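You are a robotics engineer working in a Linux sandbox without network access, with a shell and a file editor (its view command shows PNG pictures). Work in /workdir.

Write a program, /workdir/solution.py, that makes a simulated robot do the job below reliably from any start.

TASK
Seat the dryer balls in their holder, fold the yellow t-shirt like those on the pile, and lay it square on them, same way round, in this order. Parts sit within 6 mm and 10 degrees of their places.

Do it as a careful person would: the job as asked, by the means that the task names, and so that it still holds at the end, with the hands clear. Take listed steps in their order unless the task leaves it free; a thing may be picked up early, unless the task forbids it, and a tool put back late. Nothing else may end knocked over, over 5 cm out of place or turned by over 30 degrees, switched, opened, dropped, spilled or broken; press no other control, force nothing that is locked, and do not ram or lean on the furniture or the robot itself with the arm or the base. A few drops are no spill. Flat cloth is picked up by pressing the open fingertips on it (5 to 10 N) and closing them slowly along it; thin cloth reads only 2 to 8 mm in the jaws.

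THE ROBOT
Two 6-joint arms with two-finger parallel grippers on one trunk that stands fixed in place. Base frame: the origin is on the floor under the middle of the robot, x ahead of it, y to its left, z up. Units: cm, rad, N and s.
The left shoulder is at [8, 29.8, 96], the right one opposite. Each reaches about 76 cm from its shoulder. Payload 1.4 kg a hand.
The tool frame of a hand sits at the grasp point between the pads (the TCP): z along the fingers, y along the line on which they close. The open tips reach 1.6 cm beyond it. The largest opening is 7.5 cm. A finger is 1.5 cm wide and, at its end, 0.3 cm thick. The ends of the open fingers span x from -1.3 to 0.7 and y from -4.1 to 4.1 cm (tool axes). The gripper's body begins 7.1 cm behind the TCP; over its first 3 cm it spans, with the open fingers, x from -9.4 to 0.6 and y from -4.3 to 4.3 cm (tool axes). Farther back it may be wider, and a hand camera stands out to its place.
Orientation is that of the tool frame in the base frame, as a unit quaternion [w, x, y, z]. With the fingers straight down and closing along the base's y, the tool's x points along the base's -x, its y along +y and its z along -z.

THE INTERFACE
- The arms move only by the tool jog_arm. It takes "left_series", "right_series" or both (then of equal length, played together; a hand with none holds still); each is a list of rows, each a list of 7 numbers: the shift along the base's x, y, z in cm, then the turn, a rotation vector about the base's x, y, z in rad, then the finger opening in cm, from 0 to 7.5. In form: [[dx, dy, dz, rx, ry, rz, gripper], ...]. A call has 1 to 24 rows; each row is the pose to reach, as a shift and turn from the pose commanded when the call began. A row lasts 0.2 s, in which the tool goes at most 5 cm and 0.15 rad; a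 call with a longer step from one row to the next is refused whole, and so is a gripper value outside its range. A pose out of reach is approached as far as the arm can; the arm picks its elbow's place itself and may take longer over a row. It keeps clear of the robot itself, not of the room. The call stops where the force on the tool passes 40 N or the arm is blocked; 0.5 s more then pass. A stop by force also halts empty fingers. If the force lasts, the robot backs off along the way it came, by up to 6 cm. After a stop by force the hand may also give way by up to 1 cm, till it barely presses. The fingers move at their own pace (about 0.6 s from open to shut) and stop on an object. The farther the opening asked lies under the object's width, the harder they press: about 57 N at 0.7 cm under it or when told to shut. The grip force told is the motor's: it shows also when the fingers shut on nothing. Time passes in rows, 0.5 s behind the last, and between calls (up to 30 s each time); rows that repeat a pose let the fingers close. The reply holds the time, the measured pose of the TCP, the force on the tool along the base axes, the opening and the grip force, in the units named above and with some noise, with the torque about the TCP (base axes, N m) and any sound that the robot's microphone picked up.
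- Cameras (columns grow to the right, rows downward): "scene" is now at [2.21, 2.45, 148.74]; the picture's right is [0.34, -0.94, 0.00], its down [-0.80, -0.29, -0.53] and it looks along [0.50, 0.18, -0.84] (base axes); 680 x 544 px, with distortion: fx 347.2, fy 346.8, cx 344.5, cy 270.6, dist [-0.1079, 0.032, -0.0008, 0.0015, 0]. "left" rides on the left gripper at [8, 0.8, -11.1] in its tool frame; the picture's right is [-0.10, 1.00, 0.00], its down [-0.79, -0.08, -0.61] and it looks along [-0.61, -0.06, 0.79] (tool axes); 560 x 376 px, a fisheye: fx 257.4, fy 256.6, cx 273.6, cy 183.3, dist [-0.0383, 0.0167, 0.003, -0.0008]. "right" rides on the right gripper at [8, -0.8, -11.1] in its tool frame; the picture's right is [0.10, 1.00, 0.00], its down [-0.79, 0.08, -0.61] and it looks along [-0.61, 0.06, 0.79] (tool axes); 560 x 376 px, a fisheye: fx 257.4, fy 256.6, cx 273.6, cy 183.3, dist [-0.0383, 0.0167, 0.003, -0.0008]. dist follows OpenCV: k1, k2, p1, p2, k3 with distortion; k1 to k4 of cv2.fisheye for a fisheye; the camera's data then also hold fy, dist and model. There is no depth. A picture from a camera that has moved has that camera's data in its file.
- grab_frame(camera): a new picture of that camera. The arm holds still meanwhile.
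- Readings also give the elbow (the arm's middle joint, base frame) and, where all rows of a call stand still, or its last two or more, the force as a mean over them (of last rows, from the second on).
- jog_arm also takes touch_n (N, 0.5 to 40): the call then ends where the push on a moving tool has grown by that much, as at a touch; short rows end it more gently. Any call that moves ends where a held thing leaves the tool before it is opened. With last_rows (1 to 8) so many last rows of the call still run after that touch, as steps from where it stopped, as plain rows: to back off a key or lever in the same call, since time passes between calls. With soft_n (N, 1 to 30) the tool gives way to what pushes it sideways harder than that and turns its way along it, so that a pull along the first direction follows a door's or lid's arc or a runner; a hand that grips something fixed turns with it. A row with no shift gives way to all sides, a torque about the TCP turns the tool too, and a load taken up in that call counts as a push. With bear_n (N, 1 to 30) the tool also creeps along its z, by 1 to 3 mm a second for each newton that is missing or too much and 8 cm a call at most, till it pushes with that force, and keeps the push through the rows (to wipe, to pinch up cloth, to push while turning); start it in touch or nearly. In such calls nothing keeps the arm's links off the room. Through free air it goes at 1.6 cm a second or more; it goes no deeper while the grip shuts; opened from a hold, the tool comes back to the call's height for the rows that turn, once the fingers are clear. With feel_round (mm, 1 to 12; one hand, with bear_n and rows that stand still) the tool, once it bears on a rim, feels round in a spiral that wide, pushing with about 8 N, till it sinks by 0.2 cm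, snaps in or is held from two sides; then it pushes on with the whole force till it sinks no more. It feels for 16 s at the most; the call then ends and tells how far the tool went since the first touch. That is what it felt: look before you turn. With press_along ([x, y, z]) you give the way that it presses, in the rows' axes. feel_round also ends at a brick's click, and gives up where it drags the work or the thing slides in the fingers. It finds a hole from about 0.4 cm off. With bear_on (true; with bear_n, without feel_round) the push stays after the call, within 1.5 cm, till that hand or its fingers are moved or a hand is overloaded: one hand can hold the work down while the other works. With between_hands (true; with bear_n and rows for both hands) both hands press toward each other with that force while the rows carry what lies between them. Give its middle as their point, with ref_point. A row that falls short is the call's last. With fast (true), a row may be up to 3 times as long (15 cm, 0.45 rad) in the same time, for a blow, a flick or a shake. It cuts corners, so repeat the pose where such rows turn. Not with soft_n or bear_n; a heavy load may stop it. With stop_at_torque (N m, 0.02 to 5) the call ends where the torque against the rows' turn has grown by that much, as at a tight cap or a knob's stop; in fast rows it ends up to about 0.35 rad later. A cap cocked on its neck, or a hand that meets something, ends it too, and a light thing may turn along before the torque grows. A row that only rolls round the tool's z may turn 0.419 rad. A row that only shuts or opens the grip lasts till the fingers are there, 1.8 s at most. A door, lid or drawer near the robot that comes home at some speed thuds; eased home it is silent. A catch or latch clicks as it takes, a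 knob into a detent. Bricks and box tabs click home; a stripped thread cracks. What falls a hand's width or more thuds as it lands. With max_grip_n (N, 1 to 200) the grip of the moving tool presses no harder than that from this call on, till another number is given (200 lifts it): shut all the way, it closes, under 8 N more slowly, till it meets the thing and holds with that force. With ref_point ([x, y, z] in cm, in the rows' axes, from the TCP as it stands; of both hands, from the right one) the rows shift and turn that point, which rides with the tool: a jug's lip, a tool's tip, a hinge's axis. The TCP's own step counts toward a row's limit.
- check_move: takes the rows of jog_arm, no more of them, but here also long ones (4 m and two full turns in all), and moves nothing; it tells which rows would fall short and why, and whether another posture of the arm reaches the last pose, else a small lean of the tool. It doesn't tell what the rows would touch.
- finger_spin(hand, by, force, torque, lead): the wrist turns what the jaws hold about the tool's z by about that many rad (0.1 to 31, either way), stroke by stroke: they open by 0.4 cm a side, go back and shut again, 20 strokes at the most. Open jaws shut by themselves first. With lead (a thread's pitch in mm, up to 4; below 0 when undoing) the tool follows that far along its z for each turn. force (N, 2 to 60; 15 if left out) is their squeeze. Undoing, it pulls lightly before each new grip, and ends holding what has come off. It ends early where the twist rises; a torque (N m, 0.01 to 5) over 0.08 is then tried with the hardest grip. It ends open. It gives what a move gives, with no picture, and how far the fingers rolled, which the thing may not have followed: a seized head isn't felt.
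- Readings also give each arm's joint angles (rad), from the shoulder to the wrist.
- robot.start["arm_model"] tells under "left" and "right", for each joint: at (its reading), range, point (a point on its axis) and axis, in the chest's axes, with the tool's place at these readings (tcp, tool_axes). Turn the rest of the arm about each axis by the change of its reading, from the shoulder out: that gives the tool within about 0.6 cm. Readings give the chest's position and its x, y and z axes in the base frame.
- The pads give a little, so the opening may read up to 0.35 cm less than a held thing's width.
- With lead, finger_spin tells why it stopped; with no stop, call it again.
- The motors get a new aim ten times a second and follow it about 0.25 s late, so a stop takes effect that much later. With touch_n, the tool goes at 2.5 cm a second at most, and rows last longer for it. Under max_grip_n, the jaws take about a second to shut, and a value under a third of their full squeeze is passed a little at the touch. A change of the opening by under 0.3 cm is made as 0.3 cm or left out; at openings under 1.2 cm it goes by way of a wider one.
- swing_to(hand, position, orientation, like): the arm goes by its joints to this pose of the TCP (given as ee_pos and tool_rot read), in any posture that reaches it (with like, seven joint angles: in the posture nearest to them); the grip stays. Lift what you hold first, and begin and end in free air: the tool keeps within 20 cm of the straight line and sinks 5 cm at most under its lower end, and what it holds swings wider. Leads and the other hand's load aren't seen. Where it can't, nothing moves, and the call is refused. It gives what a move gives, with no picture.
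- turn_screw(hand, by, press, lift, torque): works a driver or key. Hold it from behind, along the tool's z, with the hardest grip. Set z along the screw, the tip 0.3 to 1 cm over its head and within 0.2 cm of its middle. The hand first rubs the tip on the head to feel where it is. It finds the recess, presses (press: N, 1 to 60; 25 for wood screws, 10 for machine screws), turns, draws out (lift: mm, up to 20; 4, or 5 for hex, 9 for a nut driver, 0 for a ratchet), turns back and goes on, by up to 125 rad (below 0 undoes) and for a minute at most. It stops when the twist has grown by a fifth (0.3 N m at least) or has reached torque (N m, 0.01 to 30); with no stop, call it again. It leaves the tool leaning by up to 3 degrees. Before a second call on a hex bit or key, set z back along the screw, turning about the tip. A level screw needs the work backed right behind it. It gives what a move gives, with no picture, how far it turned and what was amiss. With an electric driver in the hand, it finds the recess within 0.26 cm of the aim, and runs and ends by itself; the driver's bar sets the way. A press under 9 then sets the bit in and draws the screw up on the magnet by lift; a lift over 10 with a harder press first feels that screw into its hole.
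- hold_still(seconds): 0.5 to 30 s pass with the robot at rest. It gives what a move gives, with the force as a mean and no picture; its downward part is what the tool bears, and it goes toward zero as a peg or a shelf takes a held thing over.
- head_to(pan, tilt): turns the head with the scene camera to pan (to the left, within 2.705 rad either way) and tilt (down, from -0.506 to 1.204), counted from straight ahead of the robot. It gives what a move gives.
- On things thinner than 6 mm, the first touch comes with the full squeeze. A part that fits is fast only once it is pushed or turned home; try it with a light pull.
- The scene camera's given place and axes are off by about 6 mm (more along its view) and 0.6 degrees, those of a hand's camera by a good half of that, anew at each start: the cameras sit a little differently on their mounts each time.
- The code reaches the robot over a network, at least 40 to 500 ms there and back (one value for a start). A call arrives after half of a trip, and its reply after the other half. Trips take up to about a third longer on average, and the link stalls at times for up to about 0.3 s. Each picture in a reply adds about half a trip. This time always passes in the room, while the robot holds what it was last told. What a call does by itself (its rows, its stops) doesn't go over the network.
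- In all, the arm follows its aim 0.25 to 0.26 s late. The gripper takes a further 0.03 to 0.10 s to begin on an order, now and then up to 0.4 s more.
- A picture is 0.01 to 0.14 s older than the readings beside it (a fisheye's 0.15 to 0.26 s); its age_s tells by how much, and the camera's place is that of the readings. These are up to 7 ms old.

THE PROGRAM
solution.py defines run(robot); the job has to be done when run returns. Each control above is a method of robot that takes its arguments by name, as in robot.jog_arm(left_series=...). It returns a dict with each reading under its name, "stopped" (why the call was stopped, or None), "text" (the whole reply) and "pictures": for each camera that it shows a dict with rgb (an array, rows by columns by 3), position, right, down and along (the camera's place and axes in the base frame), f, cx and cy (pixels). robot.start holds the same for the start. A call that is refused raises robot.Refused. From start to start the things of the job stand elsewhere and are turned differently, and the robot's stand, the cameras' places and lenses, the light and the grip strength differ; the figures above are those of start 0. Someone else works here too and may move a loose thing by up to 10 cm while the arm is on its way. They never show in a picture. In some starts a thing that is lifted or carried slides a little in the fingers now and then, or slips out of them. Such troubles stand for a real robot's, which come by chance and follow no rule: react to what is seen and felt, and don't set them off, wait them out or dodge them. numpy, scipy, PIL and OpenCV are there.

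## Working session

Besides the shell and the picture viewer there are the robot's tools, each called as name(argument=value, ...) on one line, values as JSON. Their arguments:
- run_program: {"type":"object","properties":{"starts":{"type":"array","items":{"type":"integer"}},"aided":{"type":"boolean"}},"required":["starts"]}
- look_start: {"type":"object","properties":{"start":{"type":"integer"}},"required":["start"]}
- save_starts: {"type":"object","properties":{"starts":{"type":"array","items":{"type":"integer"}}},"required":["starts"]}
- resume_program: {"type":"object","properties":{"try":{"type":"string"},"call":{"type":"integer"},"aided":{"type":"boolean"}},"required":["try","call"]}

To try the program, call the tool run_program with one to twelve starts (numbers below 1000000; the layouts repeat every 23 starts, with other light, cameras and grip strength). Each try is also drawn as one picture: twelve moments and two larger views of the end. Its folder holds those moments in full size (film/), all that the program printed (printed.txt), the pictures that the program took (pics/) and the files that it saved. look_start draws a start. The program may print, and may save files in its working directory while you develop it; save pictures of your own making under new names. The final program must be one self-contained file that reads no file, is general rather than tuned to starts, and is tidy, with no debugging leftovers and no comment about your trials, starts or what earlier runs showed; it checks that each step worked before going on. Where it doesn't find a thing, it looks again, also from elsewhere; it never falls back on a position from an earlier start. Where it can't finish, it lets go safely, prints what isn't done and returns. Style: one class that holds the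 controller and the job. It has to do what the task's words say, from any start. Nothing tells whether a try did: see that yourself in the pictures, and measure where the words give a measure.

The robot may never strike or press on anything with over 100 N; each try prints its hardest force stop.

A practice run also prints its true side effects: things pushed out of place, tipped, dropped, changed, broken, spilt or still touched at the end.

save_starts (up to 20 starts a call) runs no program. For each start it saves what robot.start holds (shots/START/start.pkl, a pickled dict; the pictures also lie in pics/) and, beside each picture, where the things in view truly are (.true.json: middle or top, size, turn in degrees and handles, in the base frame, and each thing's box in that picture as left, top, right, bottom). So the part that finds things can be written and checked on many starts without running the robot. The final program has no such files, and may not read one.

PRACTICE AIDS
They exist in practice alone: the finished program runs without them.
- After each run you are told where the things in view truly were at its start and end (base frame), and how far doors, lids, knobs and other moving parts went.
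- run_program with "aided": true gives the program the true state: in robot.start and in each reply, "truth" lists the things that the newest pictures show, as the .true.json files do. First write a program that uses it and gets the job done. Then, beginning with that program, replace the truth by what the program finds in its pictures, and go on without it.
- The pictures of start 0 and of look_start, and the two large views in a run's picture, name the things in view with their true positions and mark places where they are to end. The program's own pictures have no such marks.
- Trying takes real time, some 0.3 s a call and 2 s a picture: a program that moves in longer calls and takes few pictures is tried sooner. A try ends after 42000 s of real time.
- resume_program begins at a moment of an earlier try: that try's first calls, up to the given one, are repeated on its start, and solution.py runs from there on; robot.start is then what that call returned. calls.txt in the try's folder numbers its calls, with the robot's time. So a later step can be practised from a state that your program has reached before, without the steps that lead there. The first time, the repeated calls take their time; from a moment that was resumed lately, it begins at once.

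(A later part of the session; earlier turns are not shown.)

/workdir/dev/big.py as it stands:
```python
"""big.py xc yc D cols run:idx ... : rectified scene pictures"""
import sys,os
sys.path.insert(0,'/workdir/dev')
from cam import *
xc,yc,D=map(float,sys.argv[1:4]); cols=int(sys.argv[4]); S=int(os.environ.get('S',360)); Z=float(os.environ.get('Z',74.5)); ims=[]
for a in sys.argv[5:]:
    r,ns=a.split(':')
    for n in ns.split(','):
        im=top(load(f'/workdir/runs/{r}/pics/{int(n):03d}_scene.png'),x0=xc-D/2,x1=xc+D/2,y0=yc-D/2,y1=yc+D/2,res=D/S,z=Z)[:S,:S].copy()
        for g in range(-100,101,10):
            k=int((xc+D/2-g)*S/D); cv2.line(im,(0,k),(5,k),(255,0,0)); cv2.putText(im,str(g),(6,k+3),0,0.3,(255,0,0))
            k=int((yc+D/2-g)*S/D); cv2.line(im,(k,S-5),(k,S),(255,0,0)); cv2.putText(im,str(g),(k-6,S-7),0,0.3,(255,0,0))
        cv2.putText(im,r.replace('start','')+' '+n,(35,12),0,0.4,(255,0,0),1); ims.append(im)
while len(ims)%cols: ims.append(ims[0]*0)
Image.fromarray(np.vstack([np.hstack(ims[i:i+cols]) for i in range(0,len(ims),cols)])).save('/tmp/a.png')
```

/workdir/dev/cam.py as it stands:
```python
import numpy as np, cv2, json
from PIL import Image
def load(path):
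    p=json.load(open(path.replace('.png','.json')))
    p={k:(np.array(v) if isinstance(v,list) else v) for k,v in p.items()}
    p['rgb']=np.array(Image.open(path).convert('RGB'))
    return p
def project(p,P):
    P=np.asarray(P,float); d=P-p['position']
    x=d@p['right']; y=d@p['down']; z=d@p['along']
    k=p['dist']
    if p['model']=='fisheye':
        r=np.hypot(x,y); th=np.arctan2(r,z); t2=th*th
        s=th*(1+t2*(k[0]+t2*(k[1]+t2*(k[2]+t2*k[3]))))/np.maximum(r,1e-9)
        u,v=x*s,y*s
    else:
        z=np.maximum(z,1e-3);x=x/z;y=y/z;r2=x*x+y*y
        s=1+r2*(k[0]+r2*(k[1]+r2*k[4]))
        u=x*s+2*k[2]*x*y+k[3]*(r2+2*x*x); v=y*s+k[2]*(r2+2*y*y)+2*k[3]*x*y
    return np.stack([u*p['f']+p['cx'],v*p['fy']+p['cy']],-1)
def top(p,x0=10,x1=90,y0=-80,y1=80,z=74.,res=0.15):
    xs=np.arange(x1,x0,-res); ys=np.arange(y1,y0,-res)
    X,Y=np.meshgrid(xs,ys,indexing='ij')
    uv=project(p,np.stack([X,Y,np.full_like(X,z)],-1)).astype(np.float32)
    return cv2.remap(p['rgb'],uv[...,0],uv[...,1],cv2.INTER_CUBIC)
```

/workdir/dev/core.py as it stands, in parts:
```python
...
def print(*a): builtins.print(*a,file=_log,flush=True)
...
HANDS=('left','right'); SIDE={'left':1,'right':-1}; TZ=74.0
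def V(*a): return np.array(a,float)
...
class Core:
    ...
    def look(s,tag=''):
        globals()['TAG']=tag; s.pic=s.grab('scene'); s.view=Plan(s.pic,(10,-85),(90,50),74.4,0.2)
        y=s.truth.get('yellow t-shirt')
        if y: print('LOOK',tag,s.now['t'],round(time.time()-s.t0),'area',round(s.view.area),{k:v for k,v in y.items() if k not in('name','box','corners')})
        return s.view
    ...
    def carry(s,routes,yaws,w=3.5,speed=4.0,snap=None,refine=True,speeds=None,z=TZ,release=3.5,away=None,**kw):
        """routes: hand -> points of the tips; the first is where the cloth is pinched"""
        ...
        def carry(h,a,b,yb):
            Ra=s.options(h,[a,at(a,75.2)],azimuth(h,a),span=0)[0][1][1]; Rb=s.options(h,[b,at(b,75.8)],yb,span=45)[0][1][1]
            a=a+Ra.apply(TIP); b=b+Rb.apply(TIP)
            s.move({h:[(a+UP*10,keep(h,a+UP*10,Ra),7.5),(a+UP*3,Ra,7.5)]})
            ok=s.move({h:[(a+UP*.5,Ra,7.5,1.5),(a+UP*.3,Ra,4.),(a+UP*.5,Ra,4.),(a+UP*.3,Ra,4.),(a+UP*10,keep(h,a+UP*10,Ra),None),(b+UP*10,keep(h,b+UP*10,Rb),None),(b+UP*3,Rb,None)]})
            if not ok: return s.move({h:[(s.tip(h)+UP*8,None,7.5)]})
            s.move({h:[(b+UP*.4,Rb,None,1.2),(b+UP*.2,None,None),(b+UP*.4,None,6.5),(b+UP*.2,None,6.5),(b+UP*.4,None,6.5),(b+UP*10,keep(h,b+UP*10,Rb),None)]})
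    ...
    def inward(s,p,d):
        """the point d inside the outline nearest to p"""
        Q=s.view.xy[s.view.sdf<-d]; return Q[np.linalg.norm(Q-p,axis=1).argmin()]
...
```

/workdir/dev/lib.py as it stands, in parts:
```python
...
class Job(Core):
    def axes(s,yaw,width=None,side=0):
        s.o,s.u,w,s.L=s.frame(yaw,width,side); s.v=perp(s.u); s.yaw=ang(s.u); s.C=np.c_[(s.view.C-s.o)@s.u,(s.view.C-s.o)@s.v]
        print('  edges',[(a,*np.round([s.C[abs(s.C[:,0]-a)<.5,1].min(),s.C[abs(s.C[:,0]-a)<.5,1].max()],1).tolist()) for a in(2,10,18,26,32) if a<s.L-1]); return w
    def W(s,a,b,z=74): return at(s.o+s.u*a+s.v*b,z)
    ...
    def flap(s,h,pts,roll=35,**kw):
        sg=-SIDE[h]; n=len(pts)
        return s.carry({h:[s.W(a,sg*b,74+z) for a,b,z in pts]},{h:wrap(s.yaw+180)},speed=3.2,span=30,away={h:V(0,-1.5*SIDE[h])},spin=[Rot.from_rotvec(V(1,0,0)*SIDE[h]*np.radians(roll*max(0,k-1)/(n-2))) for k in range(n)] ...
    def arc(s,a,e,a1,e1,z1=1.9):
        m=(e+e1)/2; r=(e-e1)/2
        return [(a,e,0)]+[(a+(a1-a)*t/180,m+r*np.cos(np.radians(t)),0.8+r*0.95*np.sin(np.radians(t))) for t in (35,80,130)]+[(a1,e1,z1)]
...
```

```bash
cd /workdir; cat dev/lib.py; echo ------; cat dev/e12.py; echo -----; cat dev/e10.py
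```

```text
def wrap(a): return (a+180)%360-180
class Job(Core):
    def axes(s,yaw,width=None,side=0):
        s.o,s.u,w,s.L=s.frame(yaw,width,side); s.v=perp(s.u); s.yaw=ang(s.u); s.C=np.c_[(s.view.C-s.o)@s.u,(s.view.C-s.o)@s.v]
        print('  edges',[(a,*np.round([s.C[abs(s.C[:,0]-a)<.5,1].min(),s.C[abs(s.C[:,0]-a)<.5,1].max()],1).tolist()) for a in(2,10,18,26,32) if a<s.L-1]); return w
    def W(s,a,b,z=74): return at(s.o+s.u*a+s.v*b,z)
    def sleeve(s,h,slope=0):
        sg=-SIDE[h]; C=s.C*[1,sg]; up=C[(C[:,0]>16)&(C[:,1]>14.5)]
        k=up[:,1]-slope*up[:,0]; q=up[k>k.max()-0.9].mean(0); q=s.inward(s.W(q[0],sg*q[1])[:2],0.9); q=V((q-s.o)@s.u,(q-s.o)@s.v*sg); print('  sleeve',h,q); return q
    def flap(s,h,pts,roll=35,**kw):
        sg=-SIDE[h]; n=len(pts)
        return s.carry({h:[s.W(a,sg*b,74+z) for a,b,z in pts]},{h:wrap(s.yaw+180)},speed=3.2,span=30,away={h:V(0,-1.5*SIDE[h])},spin=[Rot.from_rotvec(V(1,0,0)*SIDE[h]*np.radians(roll*max(0,k-1)/(n-2))) for k in range(n)],**kw)
    def arc(s,a,e,a1,e1,z1=1.9):
        m=(e+e1)/2; r=(e-e1)/2
        return [(a,e,0)]+[(a+(a1-a)*t/180,m+r*np.cos(np.radians(t)),0.8+r*0.95*np.sin(np.radians(t))) for t in (35,80,130)]+[(a1,e1,z1)]
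    def packet(s,yaw):
        C=s.view.C; a=min(yaw+np.arange(-40,41.),key=lambda a:np.ptp(C@dirn(a))*np.ptp(C@dirn(a+90))); u=dirn(a); A=C@u; B=C@perp(u)
        c=u*(A.min()+A.max())/2+perp(u)*(B.min()+B.max())/2; print('  packet',c,a,round(np.ptp(B),1),round(np.ptp(A),1)); return c,u,np.ptp(B),np.ptp(A)
def trail(p0,th0,p1,th1,ell):
    g=np.arange(-40,41,2.); K=(p0+p1)/2+np.stack(np.meshgrid(g,g),-1).reshape(-1,2); t=np.linspace(0,1,41)[:,None,None]
    P=(1-t)**3*p0+3*t*(1-t)**2*(p0+K)/2+3*t*t*(1-t)*K+t**3*p1; th=np.full(len(K),np.radians(th0)); TH=[th]; side=0; length=0
    for d in np.diff(P,axis=0):
        a=np.arctan2(d[:,1],d[:,0])-th; ds=np.linalg.norm(d,axis=1); th=th+ds*np.sin(a)/ell; TH.append(th); side=np.maximum(side,1-np.cos(a)); length=length+ds
    k=(abs(wrap(np.degrees(th)-th1))+25*side+0.2*length).argmin()
    print('  trail',K[k],wrap(np.degrees(th[k])-th1),np.degrees(np.arccos(1-side[k])),length[k])
    return [(P[i,k],np.degrees(TH[i][k])) for i in range(0,41,4)]
------
def run(robot):
    b=Job(robot); b.shift={'left':V(0.6,-0.3),'right':V(1.4,0.7)}; b.look('flat'); Wd=b.axes(180)
    a,e=b.sleeve('left'); k=19.7-e
    b.flap('left',[(a,e,0),(a,e-2.7,5),(a,10,10.5),(a,1+k,11),(a,-1+k,7),(a,1+k,3.5),(a,2.2+k,1.9)]); b.look('l'); b.axes(b.yaw,Wd,1)
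    C=b.C; e=np.median(C[(abs(C[:,0]-7)<1)&(C[:,1]>5),1])-0.7
    b.flap('right',b.arc(7,e,7,17.6-e+1.5,1.5),roll=20); b.look('r1'); b.axes(b.yaw)
    a,e=b.sleeve('right'); off=(b.C[abs(b.C[:,0]-30)<3,1].min()+8.6); print('off',off)
    b.flap('right',b.arc(a,e,a,2*(8.6+off)-e+3.7)); b.look('r2'); b.axes(b.yaw)
-----
def wrap(a): return (a+180)%360-180
def trail(p0,th0,p1,th1,ell):
    """a bent path from p0 to p1 at whose end a dragged thing that began with heading th0 has heading th1"""
    g=np.arange(-40,41,2.); K=(p0+p1)/2+np.stack(np.meshgrid(g,g),-1).reshape(-1,2); t=np.linspace(0,1,41)[:,None,None]
    P=(1-t)**3*p0+3*t*(1-t)**2*(p0+K)/2+3*t*t*(1-t)*K+t**3*p1; th=np.full(len(K),np.radians(th0)); TH=[th]; side=0; length=0
    for d in np.diff(P,axis=0):
        a=np.arctan2(d[:,1],d[:,0])-th; ds=np.linalg.norm(d,axis=1); th=th+ds*np.sin(a)/ell; TH.append(th); side=np.maximum(side,1-np.cos(a)); length=length+ds
    k=(abs(wrap(np.degrees(th)-th1))+25*side+0.2*length).argmin()
    print('  trail',K[k],wrap(np.degrees(th[k])-th1),np.degrees(np.arccos(1-side[k])),length[k])
    return [(P[i,k],np.degrees(TH[i][k])) for i in range(0,41,4)]
def run(robot):
    b=Core(robot); b.park(); robot.head_to(pan=0.0,tilt=0.95); b.balls(); b.look('balls')
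    var=START//23%6
    YC=-3; EDGE=26
    def slide(h,p,q,turn,z,force,grasp=False):
        y0=(azimuth(h,p)+azimuth(h,q))/2-turn/2; p=at(p+b.shift[h],z); q=at(q+b.shift[h],z)
        t=max((keep(h,k,orient(y))*orient(y).inv()).magnitude() for k,y in((p,y0),(q,y0+turn))); O=lambda k,y: orient(y,np.degrees(t),azimuth(h,k))
        R=O(p,y0); b.move({h:[b.via(h,p+UP*9,R),(p+UP*9,keep(h,p+UP*9,R),7.5),(p,R,7.5,2.5)]})
        if grasp: b.move({h:[(p,R,g) for g in(5,3,0,0,0)]},free=False); dz=2
        else:
            b.now=robot.jog_arm(**{h+'_series':[[0,0,0,0,0,0,7.5]]*5},bear_n=force); dz=b.tip(h)[2]-z-0.2
            b.aim[h]=(b.tip(h)-b.bias[h],b.aim[h][1])
        print('  pressed',b.tip(h),b.now[h+'_contact_force'],b.now[h+'_opening'],np.degrees(t))
        b.move({h:[(p+(q-p)*k+UP*dz,O(p+(q-p)*k,y0+turn*k),None) for k in(.25,.5,.75,1)]+([(q,None,None)]+[(q,None,7.5)]*3 if grasp else [])+[(q+UP*9,keep(h,q+UP*9,O(q,y0+turn)),None)]}); b.park(h)
    c=b.view.P.mean(0); slide('right',c,V(44,YC),170,[75.3,77.5][var%2],5,grasp=var%2==0); b.look('turned')
    oc,n=b.own(); c=b.view.P.mean(0); C=b.view.C
    nk=b.inward(n,1.2); a=ang(n-c)-129; sl=b.inward(C[(C@dirn(a)).argmax()],1.2); print('  tips',nk,sl)
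    sl_=np.linalg.norm(nk-sl)/2-9.5
    if var<3:
        b.lay(sl,nk,YC+3,[(32,112),(27,106),(41,86),(60,75.5)],slack=sl_,yaws=(-30,60),w=4,refine=False,speed=4.7)
        prof=[(33,107),(27,102),(39,85),(55,75.3)]
    else:
        b.lay(sl,nk,YC+3,[(56,112),(63,106),(49,86),(30,75.5)],slack=sl_,yaws=(-30,60),w=4,refine=False,speed=4.7)
        prof=[(53,107),(60,102),(47,85),(31,75.3)]
    b.look('s1')
    oc,n=b.own(); o=[b.inward(p,1.0) for p in sorted(oc[2:],key=lambda p:-p[1])]
    b.lay(*o,YC,prof,slack=np.linalg.norm(o[0]-o[1])/2-19,yaws=(-45,45),speed=4.5); b.look('sleeves')
    o,u,W,L=b.frame(0 if var<3 else 180); C=b.view.C; C=C[(C-o)@u<9]
    pts=sorted([b.inward(C[(C@(-u+sg*perp(u))).argmax()],1.1) for sg in (1,-1)],key=lambda p:-p[1])
    prof=[[(36,114),(25,113),(35,104),(52,85),(65,75.3)],[(24,114),(22,104),(36,96),(52,84),(65,75.3)],[(36,114),(24,113),(36,102),(52,85),(66,75.3)]][var%3]
    b.lay(*pts,YC,prof,slack=-0.3,yaws=(-75,75),speed=4.5); b.look('hem')
    F=8.7; yaw=180; Wd=28.2
    def axes(width=None,side=0):
        nonlocal o,u,v,yaw,L
        o,u,w,L=b.frame(yaw,width,side); v=perp(u); yaw=ang(u); return w
    v=None; W=lambda a,bb,z=74: at(o+u*a+v*bb,z)
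    def flap(h,a,e,e1,a1,roll):
        sg=-SIDE[h]; r=e1-F
        route=[W(a,sg*e)]+[W(a+(a1-a)*t/180,sg*(F+r*np.cos(np.radians(t))),74.6+r*0.8*np.sin(np.radians(t))) for t in (35,80,130)]+[W(a1,sg*(F-r+0.5),75.3+roll/80)]
        b.carry({h:route},{h:yaw-180},speed=3.2,span=30,spin=[Rot.from_rotvec(at(-u,0)*SIDE[h]*np.radians(roll*k)) for k in(0,0,.3,.7,1)])
    Wd=axes(); roll=[0,35,35,0,35,35][var]
    for h in HANDS:
        sg=-SIDE[h]
        for what in [('sleeve','corner'),('sleeve','corner'),('corner','sleeve')][var%3]:
            C=np.c_[(b.view.C-o)@u,(b.view.C-o)@v*sg]
            if what=='sleeve':
                up=C[C[:,0]>16]; q=up[up[:,1]>up[:,1].max()-1.0].mean(0); q=b.inward(W(q[0],sg*q[1])[:2],0.8); q=V((q-o)@u,(q-o)@v*sg); print('  sleeve',h,q)
                flap(h,q[0],q[1],max(q[1],[19.5,19.5,18.5,18.5,20.5,19.5][var]),q[0],roll)
            else:
                e=np.median(C[(abs(C[:,0]-3.5)<1)&(C[:,1]>5),1])-0.7; flap(h,3.5,e,e,3.0,roll)
            b.look(what+h)
            if h=='left': axes(Wd,1)
            else: axes(2*Fl,-1)
        if h=='left':
            C=np.c_[(b.view.C-o)@u,(b.view.C-o)@v*sg]; Fl=np.median(C[(abs(C[:,0]-12)<10)&(C[:,1]>3),1]); print('  Fl',Fl)
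    Wd=axes(); C=np.c_[(b.view.C-o)@u,(b.view.C-o)@v]; top=C[C[:,0]>L-5]; mid=(top[:,1].min()+top[:,1].max())/2
    def over(a0,a1):
        f=(a0+a1)/2; r=f-a0
        return [(a0,74)]+[(f-r*np.cos(t),74.5+abs(r)*.8*np.sin(t)) for t in np.radians([30,60,90,120,150])]+[(a1,76.3)]
    routes={}
    for h in HANDS:
        e=-SIDE[h]*6.5; t=top[abs(top[:,1]-mid-e)<1.0,0].max()-1.0; print('  shoulder',t,mid+e,L)
        routes[h]=[W(a,e+mid*(1-k/6),z) for k,(a,z) in enumerate(over(t,L-t-1.5))]
    b.carry(routes,{'left':-70,'right':70},span=30,lean=25,speed=3.5); b.look('half')
    def packet(yaw):
        C=b.view.C; a=min(yaw+np.arange(-40,41.),key=lambda a:np.ptp(C@dirn(a))*np.ptp(C@dirn(a+90))); u=dirn(a); A=C@u; B=C@perp(u)
        c=u*(A.min()+A.max())/2+perp(u)*(B.min()+B.max())/2; print('  packet',c,a,round(np.ptp(B),1),round(np.ptp(A),1)); return c,u,np.ptp(B),np.ptp(A)
    c,u,Wd,L=packet(0); v=perp(u); yaw=ang(u); h='right'
    PC=V(47.6,-49.7); ph=-25; d=dirn(ph); dv=perp(d)
    k=[(-1,-1),(-1,-1),(0,-1),(-1,-1),(-1,-0.4),(-1,0)][var]
    p0=b.inward(c+u*k[0]*L/2+v*k[1]*Wd/2,1.1); r=V((p0-c)@u,(p0-c)@v); p1=PC+d*r[0]+dv*r[1]; th0=ang(p0-c)
    if var==5:
        route=[at(p0,74),at(p0+u*4,86),at(c+u*3,74+L+2),at(PC+d*8+dv*10,78+L+2),at(PC+d*9,78+L),at(PC+d*4,78.3+L-5),at(PC-d*3,78.3+6),at(p1,79.5)]
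        b.carry({h:route},{h:yaw+90},spin=[0,0,0]+[ph-yaw]*5,span=15,speed=3.5,snap=[2],w=4)
    else:
        T=trail(p0,th0,p1,th0+ph-yaw,(r@r+60)/np.linalg.norm(r)); zs=[74]+[[80.5,83,81,87,82][var]]*8+[[80.5,81.5,80.5,83,81][var],79.5]
        b.carry({h:[at(p,z) for (p,_),z in zip(T,zs)]},{h:wrap(th0+90) if var<4 else 90+yaw-180},spin=[t-th0 for _,t in T],span=30,speed=2.5,w=4,snap=[7])
    robot.head_to(pan=-0.6,tilt=0.95); b.look('end')
```

```bash
cd /workdir; S=400 python3 dev/big.py 50 -3 50 4 017_start85:77,85,93,101
```

```text
(no output)
```

View /tmp/a.png

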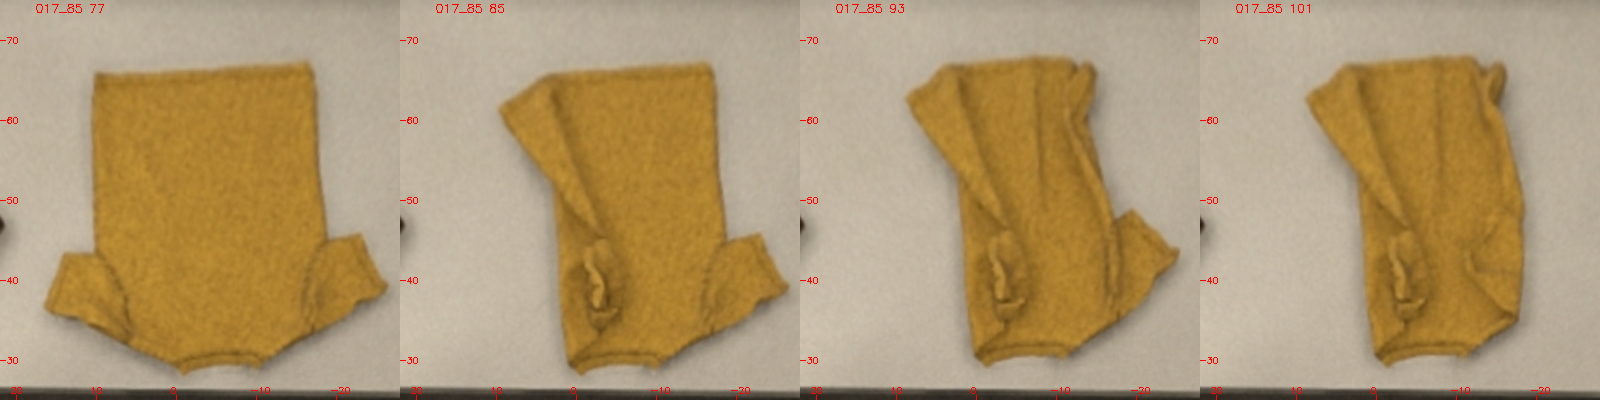

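View /workdir/start0/pics/000_scene.png

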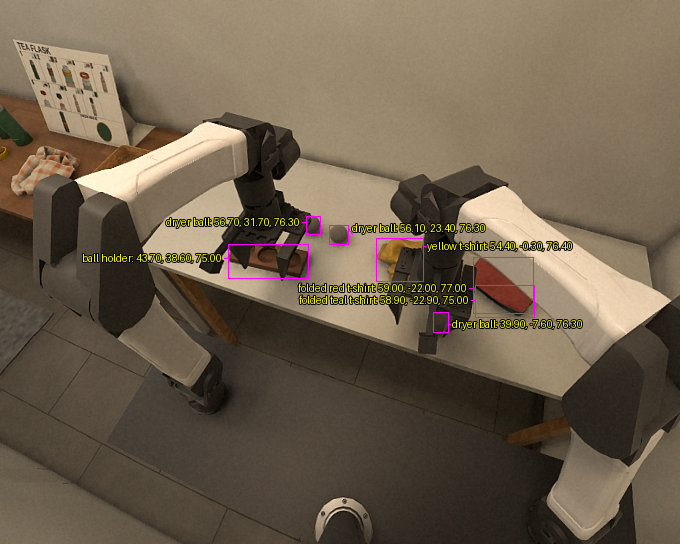

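```bash
cd /workdir; for r in 015_start16 015_start39 015_start62 015_start85 015_start108 015_start131; do echo $r $(ls runs/$r/pics | grep scene.png | cut -c1-3 | tr '\n' ' '); done; grep -h "LOOK\|frame" runs/015_start85/log.txt | cut -c1-110 | tail -22; cat dev/mock.py; cat dev/layouts.py | head -40
```

```text
015_start16 000 003 004 010 017 024 031 032 041 051 062 073 081 089 097
015_start39 000 003 004 011 018 025 032 033 042 052 063 074 082 090 098 106 115 122 126
015_start62 000 003 004 011 017 024 031 038 039 048 058 069 080 088 096 104 112 121 127 131
015_start85 000 003 004 011 018 025 032 033 042 052 063 074 082 090 098 106 115 122 126
015_start108 000 003 004 011 018 025 032 033 042 052 062
015_start131 000 003 004 011 018 025 032 033 042 052 063 074 082 090 098 106
LOOK  17.4 40 area 280 {'centre': [42.9, -7.6, 76.4], 'top_z': 81.0, 'own_corners': [[41.5, -5.2, 74.2], [37.8
LOOK  30.7 68 area 280 {'centre': [42.9, -7.6, 76.4], 'top_z': 81.0, 'own_corners': [[41.5, -5.2, 74.2], [37.8
LOOK  44.1 101 area 280 {'centre': [42.9, -7.6, 76.4], 'top_z': 81.0, 'own_corners': [[41.5, -5.2, 74.2], [37.
LOOK  58.0 134 area 280 {'centre': [42.9, -7.6, 76.4], 'top_z': 81.0, 'own_corners': [[41.5, -5.2, 74.2], [37.
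LOOK balls 58.0 136 area 279 {'centre': [42.9, -7.6, 76.4], 'top_z': 81.0, 'own_corners': [[41.5, -5.2, 74.2],
LOOK turned 75.3 374 area 297 {'centre': [44.9, -5.3, 75.9], 'top_z': 80.1, 'own_corners': [[44.5, -8.4, 74.1]
LOOK s1 94.0 607 area 776 {'centre': [43.3, 0.1, 74.8], 'top_z': 77.0, 'own_corners': [[50.8, 20.6, 75.1], [59
LOOK sleeves 112.1 833 area 597 {'centre': [39.0, -7.2, 74.8], 'top_z': 78.0, 'own_corners': [[50.1, 6.5, 75.1
  frame [51.5 -6.8] -178 W 27.8 L 22.3 fill 0.96
LOOK hem 132.7 1006 area 1095 {'centre': [47.5, -4.3, 74.4], 'top_z': 76.1, 'own_corners': [[66.2, 10.7, 75.1]
  frame [66.2 -3.3] -178 W 27.7 L 37.3 fill 1.0
LOOK sleeveleft 146.5 1118 area 851 {'centre': [47.7, -6.6, 74.5], 'top_z': 77.1, 'own_corners': [[67.3, 2.0, 
  frame [66.5 -3.7] 180 W 27.7 L 37.7 fill 1.0
LOOK cornerleft 159.7 1223 area 847 {'centre': [48.4, -6.4, 74.5], 'top_z': 77.1, 'own_corners': [[67.9, 2.2, 
  frame [67.  -3.2] -179 W 27.7 L 37.4 fill 1.01
LOOK sleeveright 173.4 1330 area 604 {'centre': [48.4, -4.4, 74.7], 'top_z': 77.7, 'own_corners': [[67.7, 2.0,
  frame [66.8 -2.6] -175 W 16.1 L 37.1 fill 1.0
LOOK cornerright 186.7 1457 area 580 {'centre': [49.5, -4.5, 74.8], 'top_z': 77.8, 'own_corners': [[68.9, 1.7,
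  frame [68.2 -2.7] -174 W 16.1 L 37.7 fill 1.0
  frame [68.3 -2.9] -174 W 16.7 L 37.7 fill 0.96
LOOK half 204.5 1643 area 297 {'centre': [63.4, -3.3, 75.6], 'top_z': 79.5, 'own_corners': [[68.7, 2.9, 75.5],
LOOK end 223.4 2044 area 303 {'centre': [50.9, -48.4, 78.5], 'top_z': 80.8, 'own_corners': [[58.7, -45.3, 75.3
"""kinematic stand-in to catch errors before a slow run"""
import pickle,json,numpy as np,sys,os,glob,builtins
sys.path.insert(0,'/workdir/dev')
from cam import load
from scipy.spatial.transform import Rotation as Rot
class Refused(Exception): pass
def turned(path,c,c1,a):
    p=load('/workdir/runs/'+path+'_scene.png'); R=Rot.from_euler('z',a,degrees=True)
    p['position']=R.apply(p['position']-[*c,0])+[*c1,0]
    for k in('right','down','along'): p[k]=R.apply(p[k])
    return p
class Mock:
    Refused=Refused
    def __init__(s,st,g):
        s.start=pickle.load(open(f'/workdir/shots/{st%23}/start.pkl','rb')); s.n=dict(s.start); s.g=g; s.st=st
        th={}
        for c in ['scene','left','right']:
            for t in json.load(open(f'/workdir/shots/{st%23}/pics/000_{c}.true.json'))['things']: th[(t['name'],tuple(t['centre']))]=t
        s.truth=list(th.values()); s.k=0
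    def check_move(s,**kw): return {'text':'every row is in reach'}
    def jog_arm(s,**kw):
        n=dict(s.n)
        for h in('left','right'):
            rows=kw.get(h+'_series')
            if not rows: continue
            assert len(rows)<=24
            p=np.array(n[h+'_ee_pos']);q=n[h+'_tool_rot'];R=Rot.from_quat([*q[1:],q[0]]); pr=np.zeros(7); f=3 if kw.get('fast') else 1
            bad=[]
            for r in np.array(rows):
                assert np.linalg.norm(r[:3]-pr[:3])<=5*f and (Rot.from_rotvec(r[3:6])*Rot.from_rotvec(pr[3:6]).inv()).magnitude()<=.15*f and 0<=r[6]<=7.5,(r,pr)
                pr=r; Q=Rot.from_rotvec(r[3:6])*R; m=s.g['ik'](h,p+r[:3]+Q.apply(s.g['TIP']),Q)
                if m[0]<0.02: bad.append((np.round(p+r[:3]),round(m[0],2)))
            if bad: print('UNREACH',s.g.get('TAG'),h,len(bad),min(bad,key=lambda b:b[1]))
            q=(Rot.from_rotvec(pr[3:6])*R).as_quat(); n[h+'_ee_pos']=list(p+pr[:3]); n[h+'_tool_rot']=[q[3],*q[:3]]; n[h+'_opening']=max(pr[6],.3); N=len(rows)
        n['t']=round(n['t']+N*.2+.7,1); n['stopped']=None; s.n=n; return n
    def head_to(s,**kw): return s.n
    def hold_still(s,**kw): return s.n
    def grab_frame(s,camera):
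        P=dict(s.start['pictures']); T=s.truth; tag=s.g.get('TAG'); far=s.st//23%6>=3; y={}
        A='014_start85/pics/0'; B='015_start85/pics/'
        if tag in('','balls'): P['scene']=turned(A+'32',(0,0),(0,0),0)
        elif tag=='turned': P['scene']=turned(A+'32',(43,-7),(44,-3),170); y=dict(neck=[40,-14,74])
        elif tag=='s1': P['scene']=turned(A+'42',(45,-5),(45,-3),180*far); y=dict(own_corners=[[0,0,0]]*2+([[36,15,74],[45,-14,74]] if far else [[54,-22,74],[45,9,74]]))
        elif tag=='sleeves': P['scene']=turned(A+'54',(43,-5),(43,-3),180*far)
        elif tag=='hem': P['scene']=turned(A+'66',(46,-3),(46,-3),180*far)
        elif tag=='half': P['scene']=turned('014_start39/pics/101',(35,-3.7),(57,-3),180)
        else: P['scene']=turned(B+{'sleeveleft':'082','sleeveright':'098'}.get(tag,'074'),(48,-3),(46,-3),180*(not far))
        if tag=='sleeveleft' and not far: P['scene']=turned(B+'074',(48,-3),(46,-3),180)
        return {'pictures':P,'truth':[dict(t,**y) if 'yellow' in t['name'] else t for t in T]}
if __name__=='__main__':
    for st in map(int,sys.argv[1:]):
        g={}; exec(open('/workdir/solution.py').read(),g); g['START']=st
        g['print']=builtins.print if os.environ.get('V') else lambda *a: None
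        g['Core'].balls=lambda s: None
        print('==',st); m=Mock(st,g); g['run'](m); print(m.n['t'])
import sys,glob,json; sys.path.insert(0,'/workdir/dev')
from cam import *
def surveys():
    out={}
    for d in sorted(glob.glob('/workdir/runs/00[469]_start*')):
        s=int(d.split('start')[1])
        try: T=json.load(open(d+'/truth.json'))
        except: continue
        if T and isinstance(T[0],list): T=list({(t['name'],tuple(t['centre'])):t for l in T for t in l}.values())
        out[s%23]=(d,[load(f) for f in sorted(glob.glob(d+'/pics/*_scene.png'))[1:]],T)
    return out
if __name__=='__main__':
    S=surveys(); tiles=[]
    for k in range(23):
        d,ps,T=S[k]
        ims=[top(p,x0=10,x1=95,y0=-95,y1=75,res=.34) for p in ps]
        im=ims[0].copy(); im[:,:130]=ims[1][:,:130]; im[:,310:]=ims[2][:,310:]
        px=lambda x,y:(int((75-y)/.34),int((95-x)/.34))
        for s in (1,-1):
            for r in (48,65): cv2.circle(im,px(6,30*s),int(r/.34),(0,255,0) if r==48 else (0,0,255),1)
        cv2.putText(im,str(k),(5,20),0,0.7,(255,0,0),2); tiles.append(im[:250,:500])
    tiles.append(tiles[0]*0)
    Image.fromarray(np.vstack([np.hstack(tiles[i:i+4]) for i in range(0,24,4)])).save('/tmp/a.png')
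```

```bash
cd /workdir; S=310 python3 dev/big.py 50 -3 50 5 015_start85:82,90,98,106,115 015_start39:82,90,98,106,115 015_start62:88,96,104,112,121; cp /tmp/a.png /tmp/b.png; python3 dev/layouts.py
```

```text
(no output)
```

View /tmp/b.png

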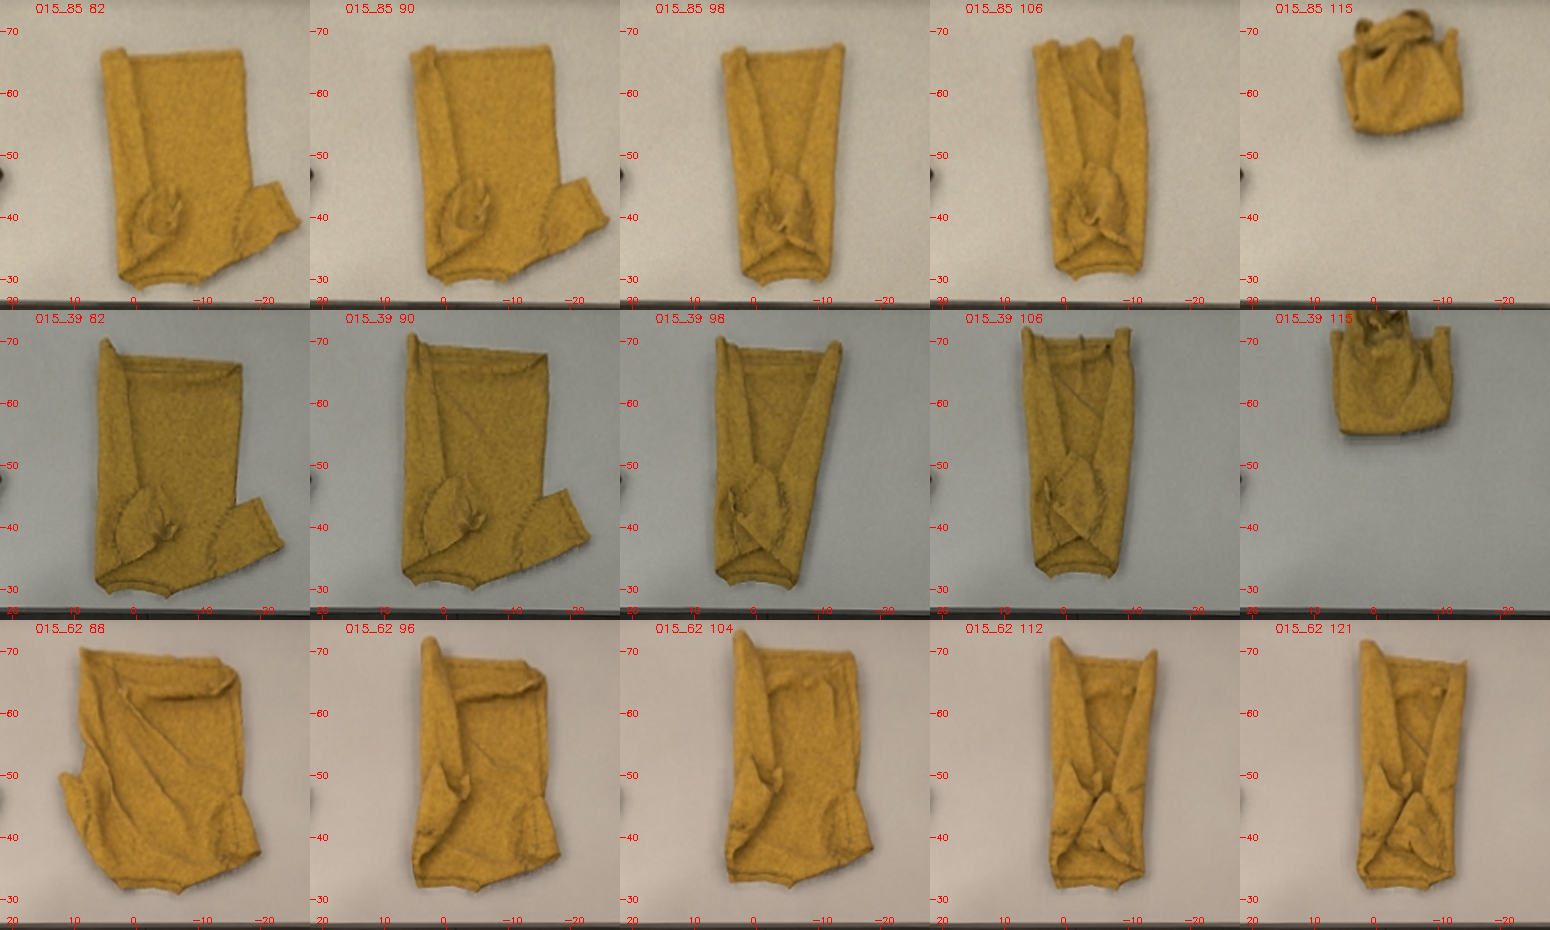

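View /tmp/a.png

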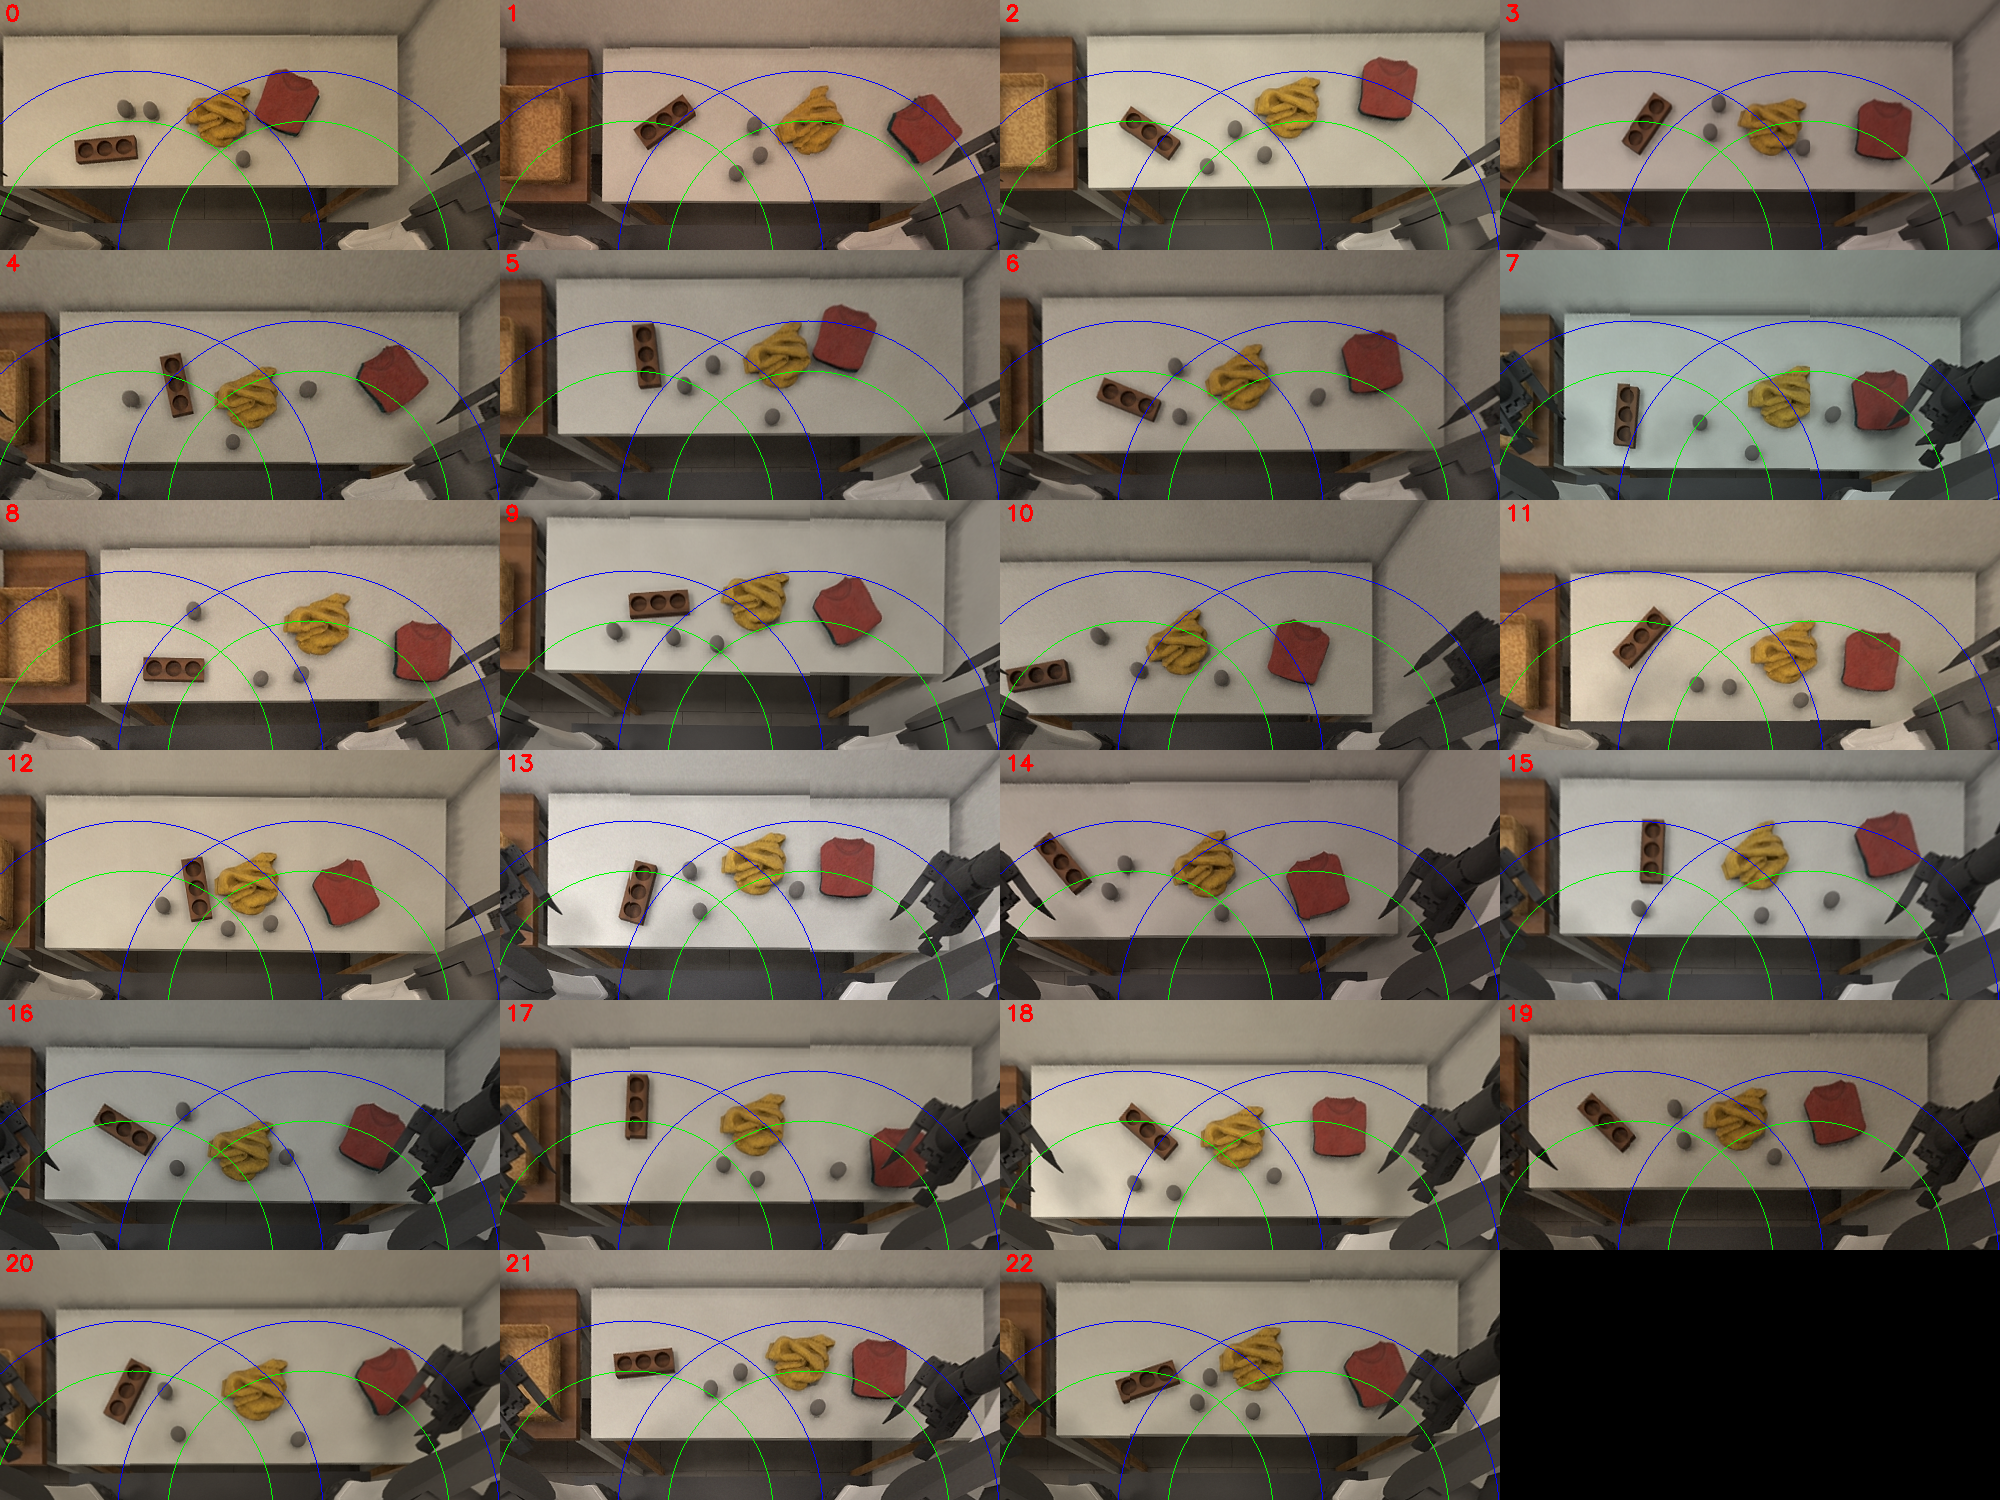

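```bash
cd /workdir; cat > dev/e13.py <<'EOF'
RUN=int(os.getcwd().split('/')[-1][:3]) if 'start' in os.getcwd() else int(os.environ.get('RUN',18))
def run(robot):
    b=Job(robot); b.shift={'left':V(0.6,-0.3),'right':V(1.4,0.7)}; b.look('flat'); Wd=b.axes(180)
    def corner(h):
        sg=-SIDE[h]; C=b.C*[1,sg]; C=C[C[:,0]<12]; q=C[(C[:,1]-0.6*C[:,0]).argmax()]; q=b.inward(b.W(q[0],sg*q[1])[:2],0.9); q=V((q-b.o)@b.u,(q-b.o)@b.v*sg); print('  corner',q); return q
    def flip(h,yaw):
        a,e=corner(h); sg=-SIDE[h]; pts=[(a,e,0),(a,e-1,2.8),(2.2,9,4.2),(1.8,5.5,3.4),(1.5,3.8,1.5)]
        b.carry({h:[b.W(a,sg*e,74+z) for a,e,z in pts]},{h:yaw*sg},w=3,speed=2.5,span=15,away={h:V(0,-2*SIDE[h])},spin=[Rot.from_rotvec(V(1,0,0)*SIDE[h]*np.radians(40*k)) for k in (0,0,.3,.7,1)])
    def sleeve(h):
        a,e=b.sleeve(h); b.flap(h,b.arc(a,e,a,2*8.8-e+3.7))
    def both(h):
        o='right' if h=='left' else 'left'; sg=-SIDE[h]; a,e=b.sleeve(h); S=b.arc(a,e,a,2*8.8-e+3.5); a,e=corner(h); K=[(a,e,0),(a,e-1,2.8),(a,9,4.2),(a,6,3.4),(a,4.3,1.5)]
        b.carry({k:[b.W(a,sg*e,74+z) for a,e,z in P] for k,P in((h,K),(o,S))},{h:30*sg,o:-40*sg},w=3,speed=3.2,span=30,away={k:V(0,-1.5*SIDE[h]) for k in HANDS},snap=[2],spin=[Rot.from_rotvec(V(1,0,0)*SIDE[h]*np.radians(20*k)) for k in (0,0,.3,.7,1)])
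    def left(): 
        b.axes(b.yaw,Wd,1)
    if RUN==18:
        sleeve('left'); b.look('l1'); left(); flip('left',45); b.look('l2'); left()
        flip('right',45); b.look('r1'); sleeve('right'); b.look('r2'); b.axes(b.yaw)
    else:
        both('left'); b.look('l'); left(); both('right'); b.look('r'); b.axes(b.yaw)
EOF
cat dev/core.py dev/lib.py dev/e13.py > solution.py; RUN=18 python3 dev/mock.py 85;  V=1 RUN=19 python3 dev/mock.py 85 | grep -v LOOK
```

```text
== 85
54.0
== 85
  frame [64.2 -3.3] -178 W 27.7 L 37.3 fill 1.0
  edges [(2, -13.6, 13.8), (10, -13.9, 13.7), (18, -14.0, 14.4), (26, -19.9, 21.0), (32, -14.4, 15.8)]
  sleeve left [28.3 19.5]
  corner [ 0.9 12.4]
  style [(-30, 43), (40, 43)] gap 16.3
  closed left 5.2 [63.4  8.7 73.4] want [63.4  8.7] [0.0, 0.0, -0.3] 0.3
  closed right 5.2 [36.6 15.9 73.4] want [36.6 15.9] [0.1, -0.4, 0.1] 0.3
  held [(array([63.5,  5.3, 78.2]), 0.3, [0.0, 0.0, -0.3]), (array([36.9,  8.5, 83.2]), 0.3, [0.1, -0.4, 0.1])]
  frame [64.2 -3.5] -179 W 27.7 L 37.4 fill 1.03
  edges [(2, -13.5, 13.7), (10, -13.9, 13.8), (18, -13.8, 14.6), (26, -19.3, 21.5), (32, -14.8, 15.6)]
  sleeve right [27.2 21.1]
  corner [ 0.4 12.3]
  style [(30, 43), (-40, 43)] gap 12.6
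  offset left none
  closed right 21.7 [ 65.4 -15.1  73.4] want [ 65.4 -15.1] [0.1, -0.4, 0.1] 0.3
  closed left 21.7 [ 38.  -25.3  73.4] want [ 38.  -25.3] [0.0, 0.0, -0.3] 0.3
  held [(array([ 65.3, -11.8,  78.2]), 0.3, [0.1, -0.4, 0.1]), (array([ 37.8, -16.6,  84.6]), 0.3, [0.0, 0.0, -0.3])]
  frame [64.2 -3.3] -178 W 27.7 L 37.3 fill 1.0
  edges [(2, -13.6, 13.8), (10, -13.9, 13.7), (18, -14.0, 14.4), (26, -19.9, 21.0), (32, -14.4, 15.8)]
31.4
```

resume_program(try="015_start85", call=55, aided=true)

```text
start 85: the program ran to its end; ended at 192 s after 29 calls; force stops 0; side effects: none; picture: runs/018_start85/film.png
truly, at the start (base frame, cm): ball holder middle [49.9, 32.3, 75.0], turned 148.0 degrees; dryer ball middle [36.7, 14.5, 76.3], turned 28.0 degrees; dryer ball middle [55.5, 12.7, 76.3], turned 153.0 degrees; dryer ball middle [40.9, -21.6, 76.3], turned 107.0 degrees; yellow t-shirt middle [42.9, -7.6, 76.4], its own corners (two of the hem, then the upper outer ends) [[41.5, -5.2, 74.2], [37.8, -0.2, 74.3], [40.0, 0.4, 74.4], [47.9, -12.8, 74.1]], the middle of its top edge [45.1, 4.2, 74.2], 26% lying open
truly, at the end (base frame, cm): ball holder middle [49.9, 32.3, 75.0], turned 148.0 degrees; dryer ball middle [53.2, 37.7, 76.9], turned 112.0 degrees; dryer ball middle [49.7, 32.0, 77.1], turned -132.0 degrees; dryer ball middle [46.3, 26.8, 76.9], turned -125.0 degrees; yellow t-shirt middle [49.7, -4.1, 74.7], its own corners (two of the hem, then the upper outer ends) [[68.4, 3.2, 75.5], [65.5, -6.1, 75.3], [44.1, -6.3, 76.6], [40.1, -5.9, 75.8]], the middle of its top edge [32.1, -6.3, 74.2], 60% lying open; folded red t-shirt middle [47.6, -49.7, 77.0], turned -115.0 degrees; folded teal t-shirt middle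 [47.5, -50.7, 75.0], turned -118.0 degrees
```

resume_program(try="015_start85", call=55, aided=true)

```text
start 85: the program crashed; ended at 151 s after 13 calls; force stops 0; side effects: none; picture: runs/019_start85/film.png
truly, at the start (base frame, cm): ball holder middle [49.9, 32.3, 75.0], turned 148.0 degrees; dryer ball middle [36.7, 14.5, 76.3], turned 28.0 degrees; dryer ball middle [55.5, 12.7, 76.3], turned 153.0 degrees; dryer ball middle [40.9, -21.6, 76.3], turned 107.0 degrees; yellow t-shirt middle [42.9, -7.6, 76.4], its own corners (two of the hem, then the upper outer ends) [[41.5, -5.2, 74.2], [37.8, -0.2, 74.3], [40.0, 0.4, 74.4], [47.9, -12.8, 74.1]], the middle of its top edge [45.1, 4.2, 74.2], 26% lying open
truly, at the end (base frame, cm): ball holder middle [49.9, 32.3, 75.0], turned 148.0 degrees; dryer ball middle [53.2, 37.7, 76.9], turned 112.0 degrees; dryer ball middle [49.7, 32.0, 77.1], turned -132.0 degrees; dryer ball middle [46.3, 26.8, 76.9], turned -125.0 degrees; yellow t-shirt middle [47.8, -5.6, 74.6], its own corners (two of the hem, then the upper outer ends) [[66.4, 1.0, 75.4], [67.8, -16.1, 74.9], [39.2, -25.0, 75.3], [36.8, -0.6, 77.1]], the middle of its top edge [30.6, -4.5, 74.2], 74% lying open; folded red t-shirt middle [47.6, -49.7, 77.0], turned -115.0 degrees; folded teal t-shirt middle [47.5, -50.7, 75.0], turned -118.0 degrees
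Traceback (most recent call last):
  File "solution.py", line 320, in run
    both('left'); b.look('l'); left(); both('right'); b.look('r'); b.axes(b.yaw)
                                       ~~~~^^^^^^^^^
  File "solution.py", line 313, in both
    b.carry({k:[b.W(a,sg*e,74+z) for a,e,z in P] for k,P in((h,K),(o,S))},{h:30*sg,o:-40*sg},w=3,speed=3.2,span=30,away={k:V(0,-1.5*SIDE[h]) for k in HANDS},snap=[2],spin=[Rot.from_rotvec(V(1,0,0)*SIDE[h]*np.radians(20*k)) for k in (0,0,.3,.7,1)])
    ~~~~~~~^^^^^^^^^^^^^^^^^^^^^^^^^^^^^^^^^^^^^^^^^^^^^^^^^^^^^^^^^^^^^^^^^^^^^^^^^^^^^^^^^^^^^^^^^^^^^^^^^^^^^^^^^^^^^^^^^^^^^^^^^^^^^^^^^^^^^^^^^^^^^^^^^^^^^^^^^^^^^^^^^^^^^^^^^^^^^^^^^^^^^^^^^^^^^^^^^^^^^^^^^^^^^^^^^^^^^^^^^^^^^^^^^^^^^^^^^^^^
  File "solution.py", line 211, in carry
    Rs=s.choose(tips,yaws,**kw)
  File "solution.py", line 156, in choose
    raise Stop('no way to hold the hands')
<run_path>.Stop: no way to hold the hands
```

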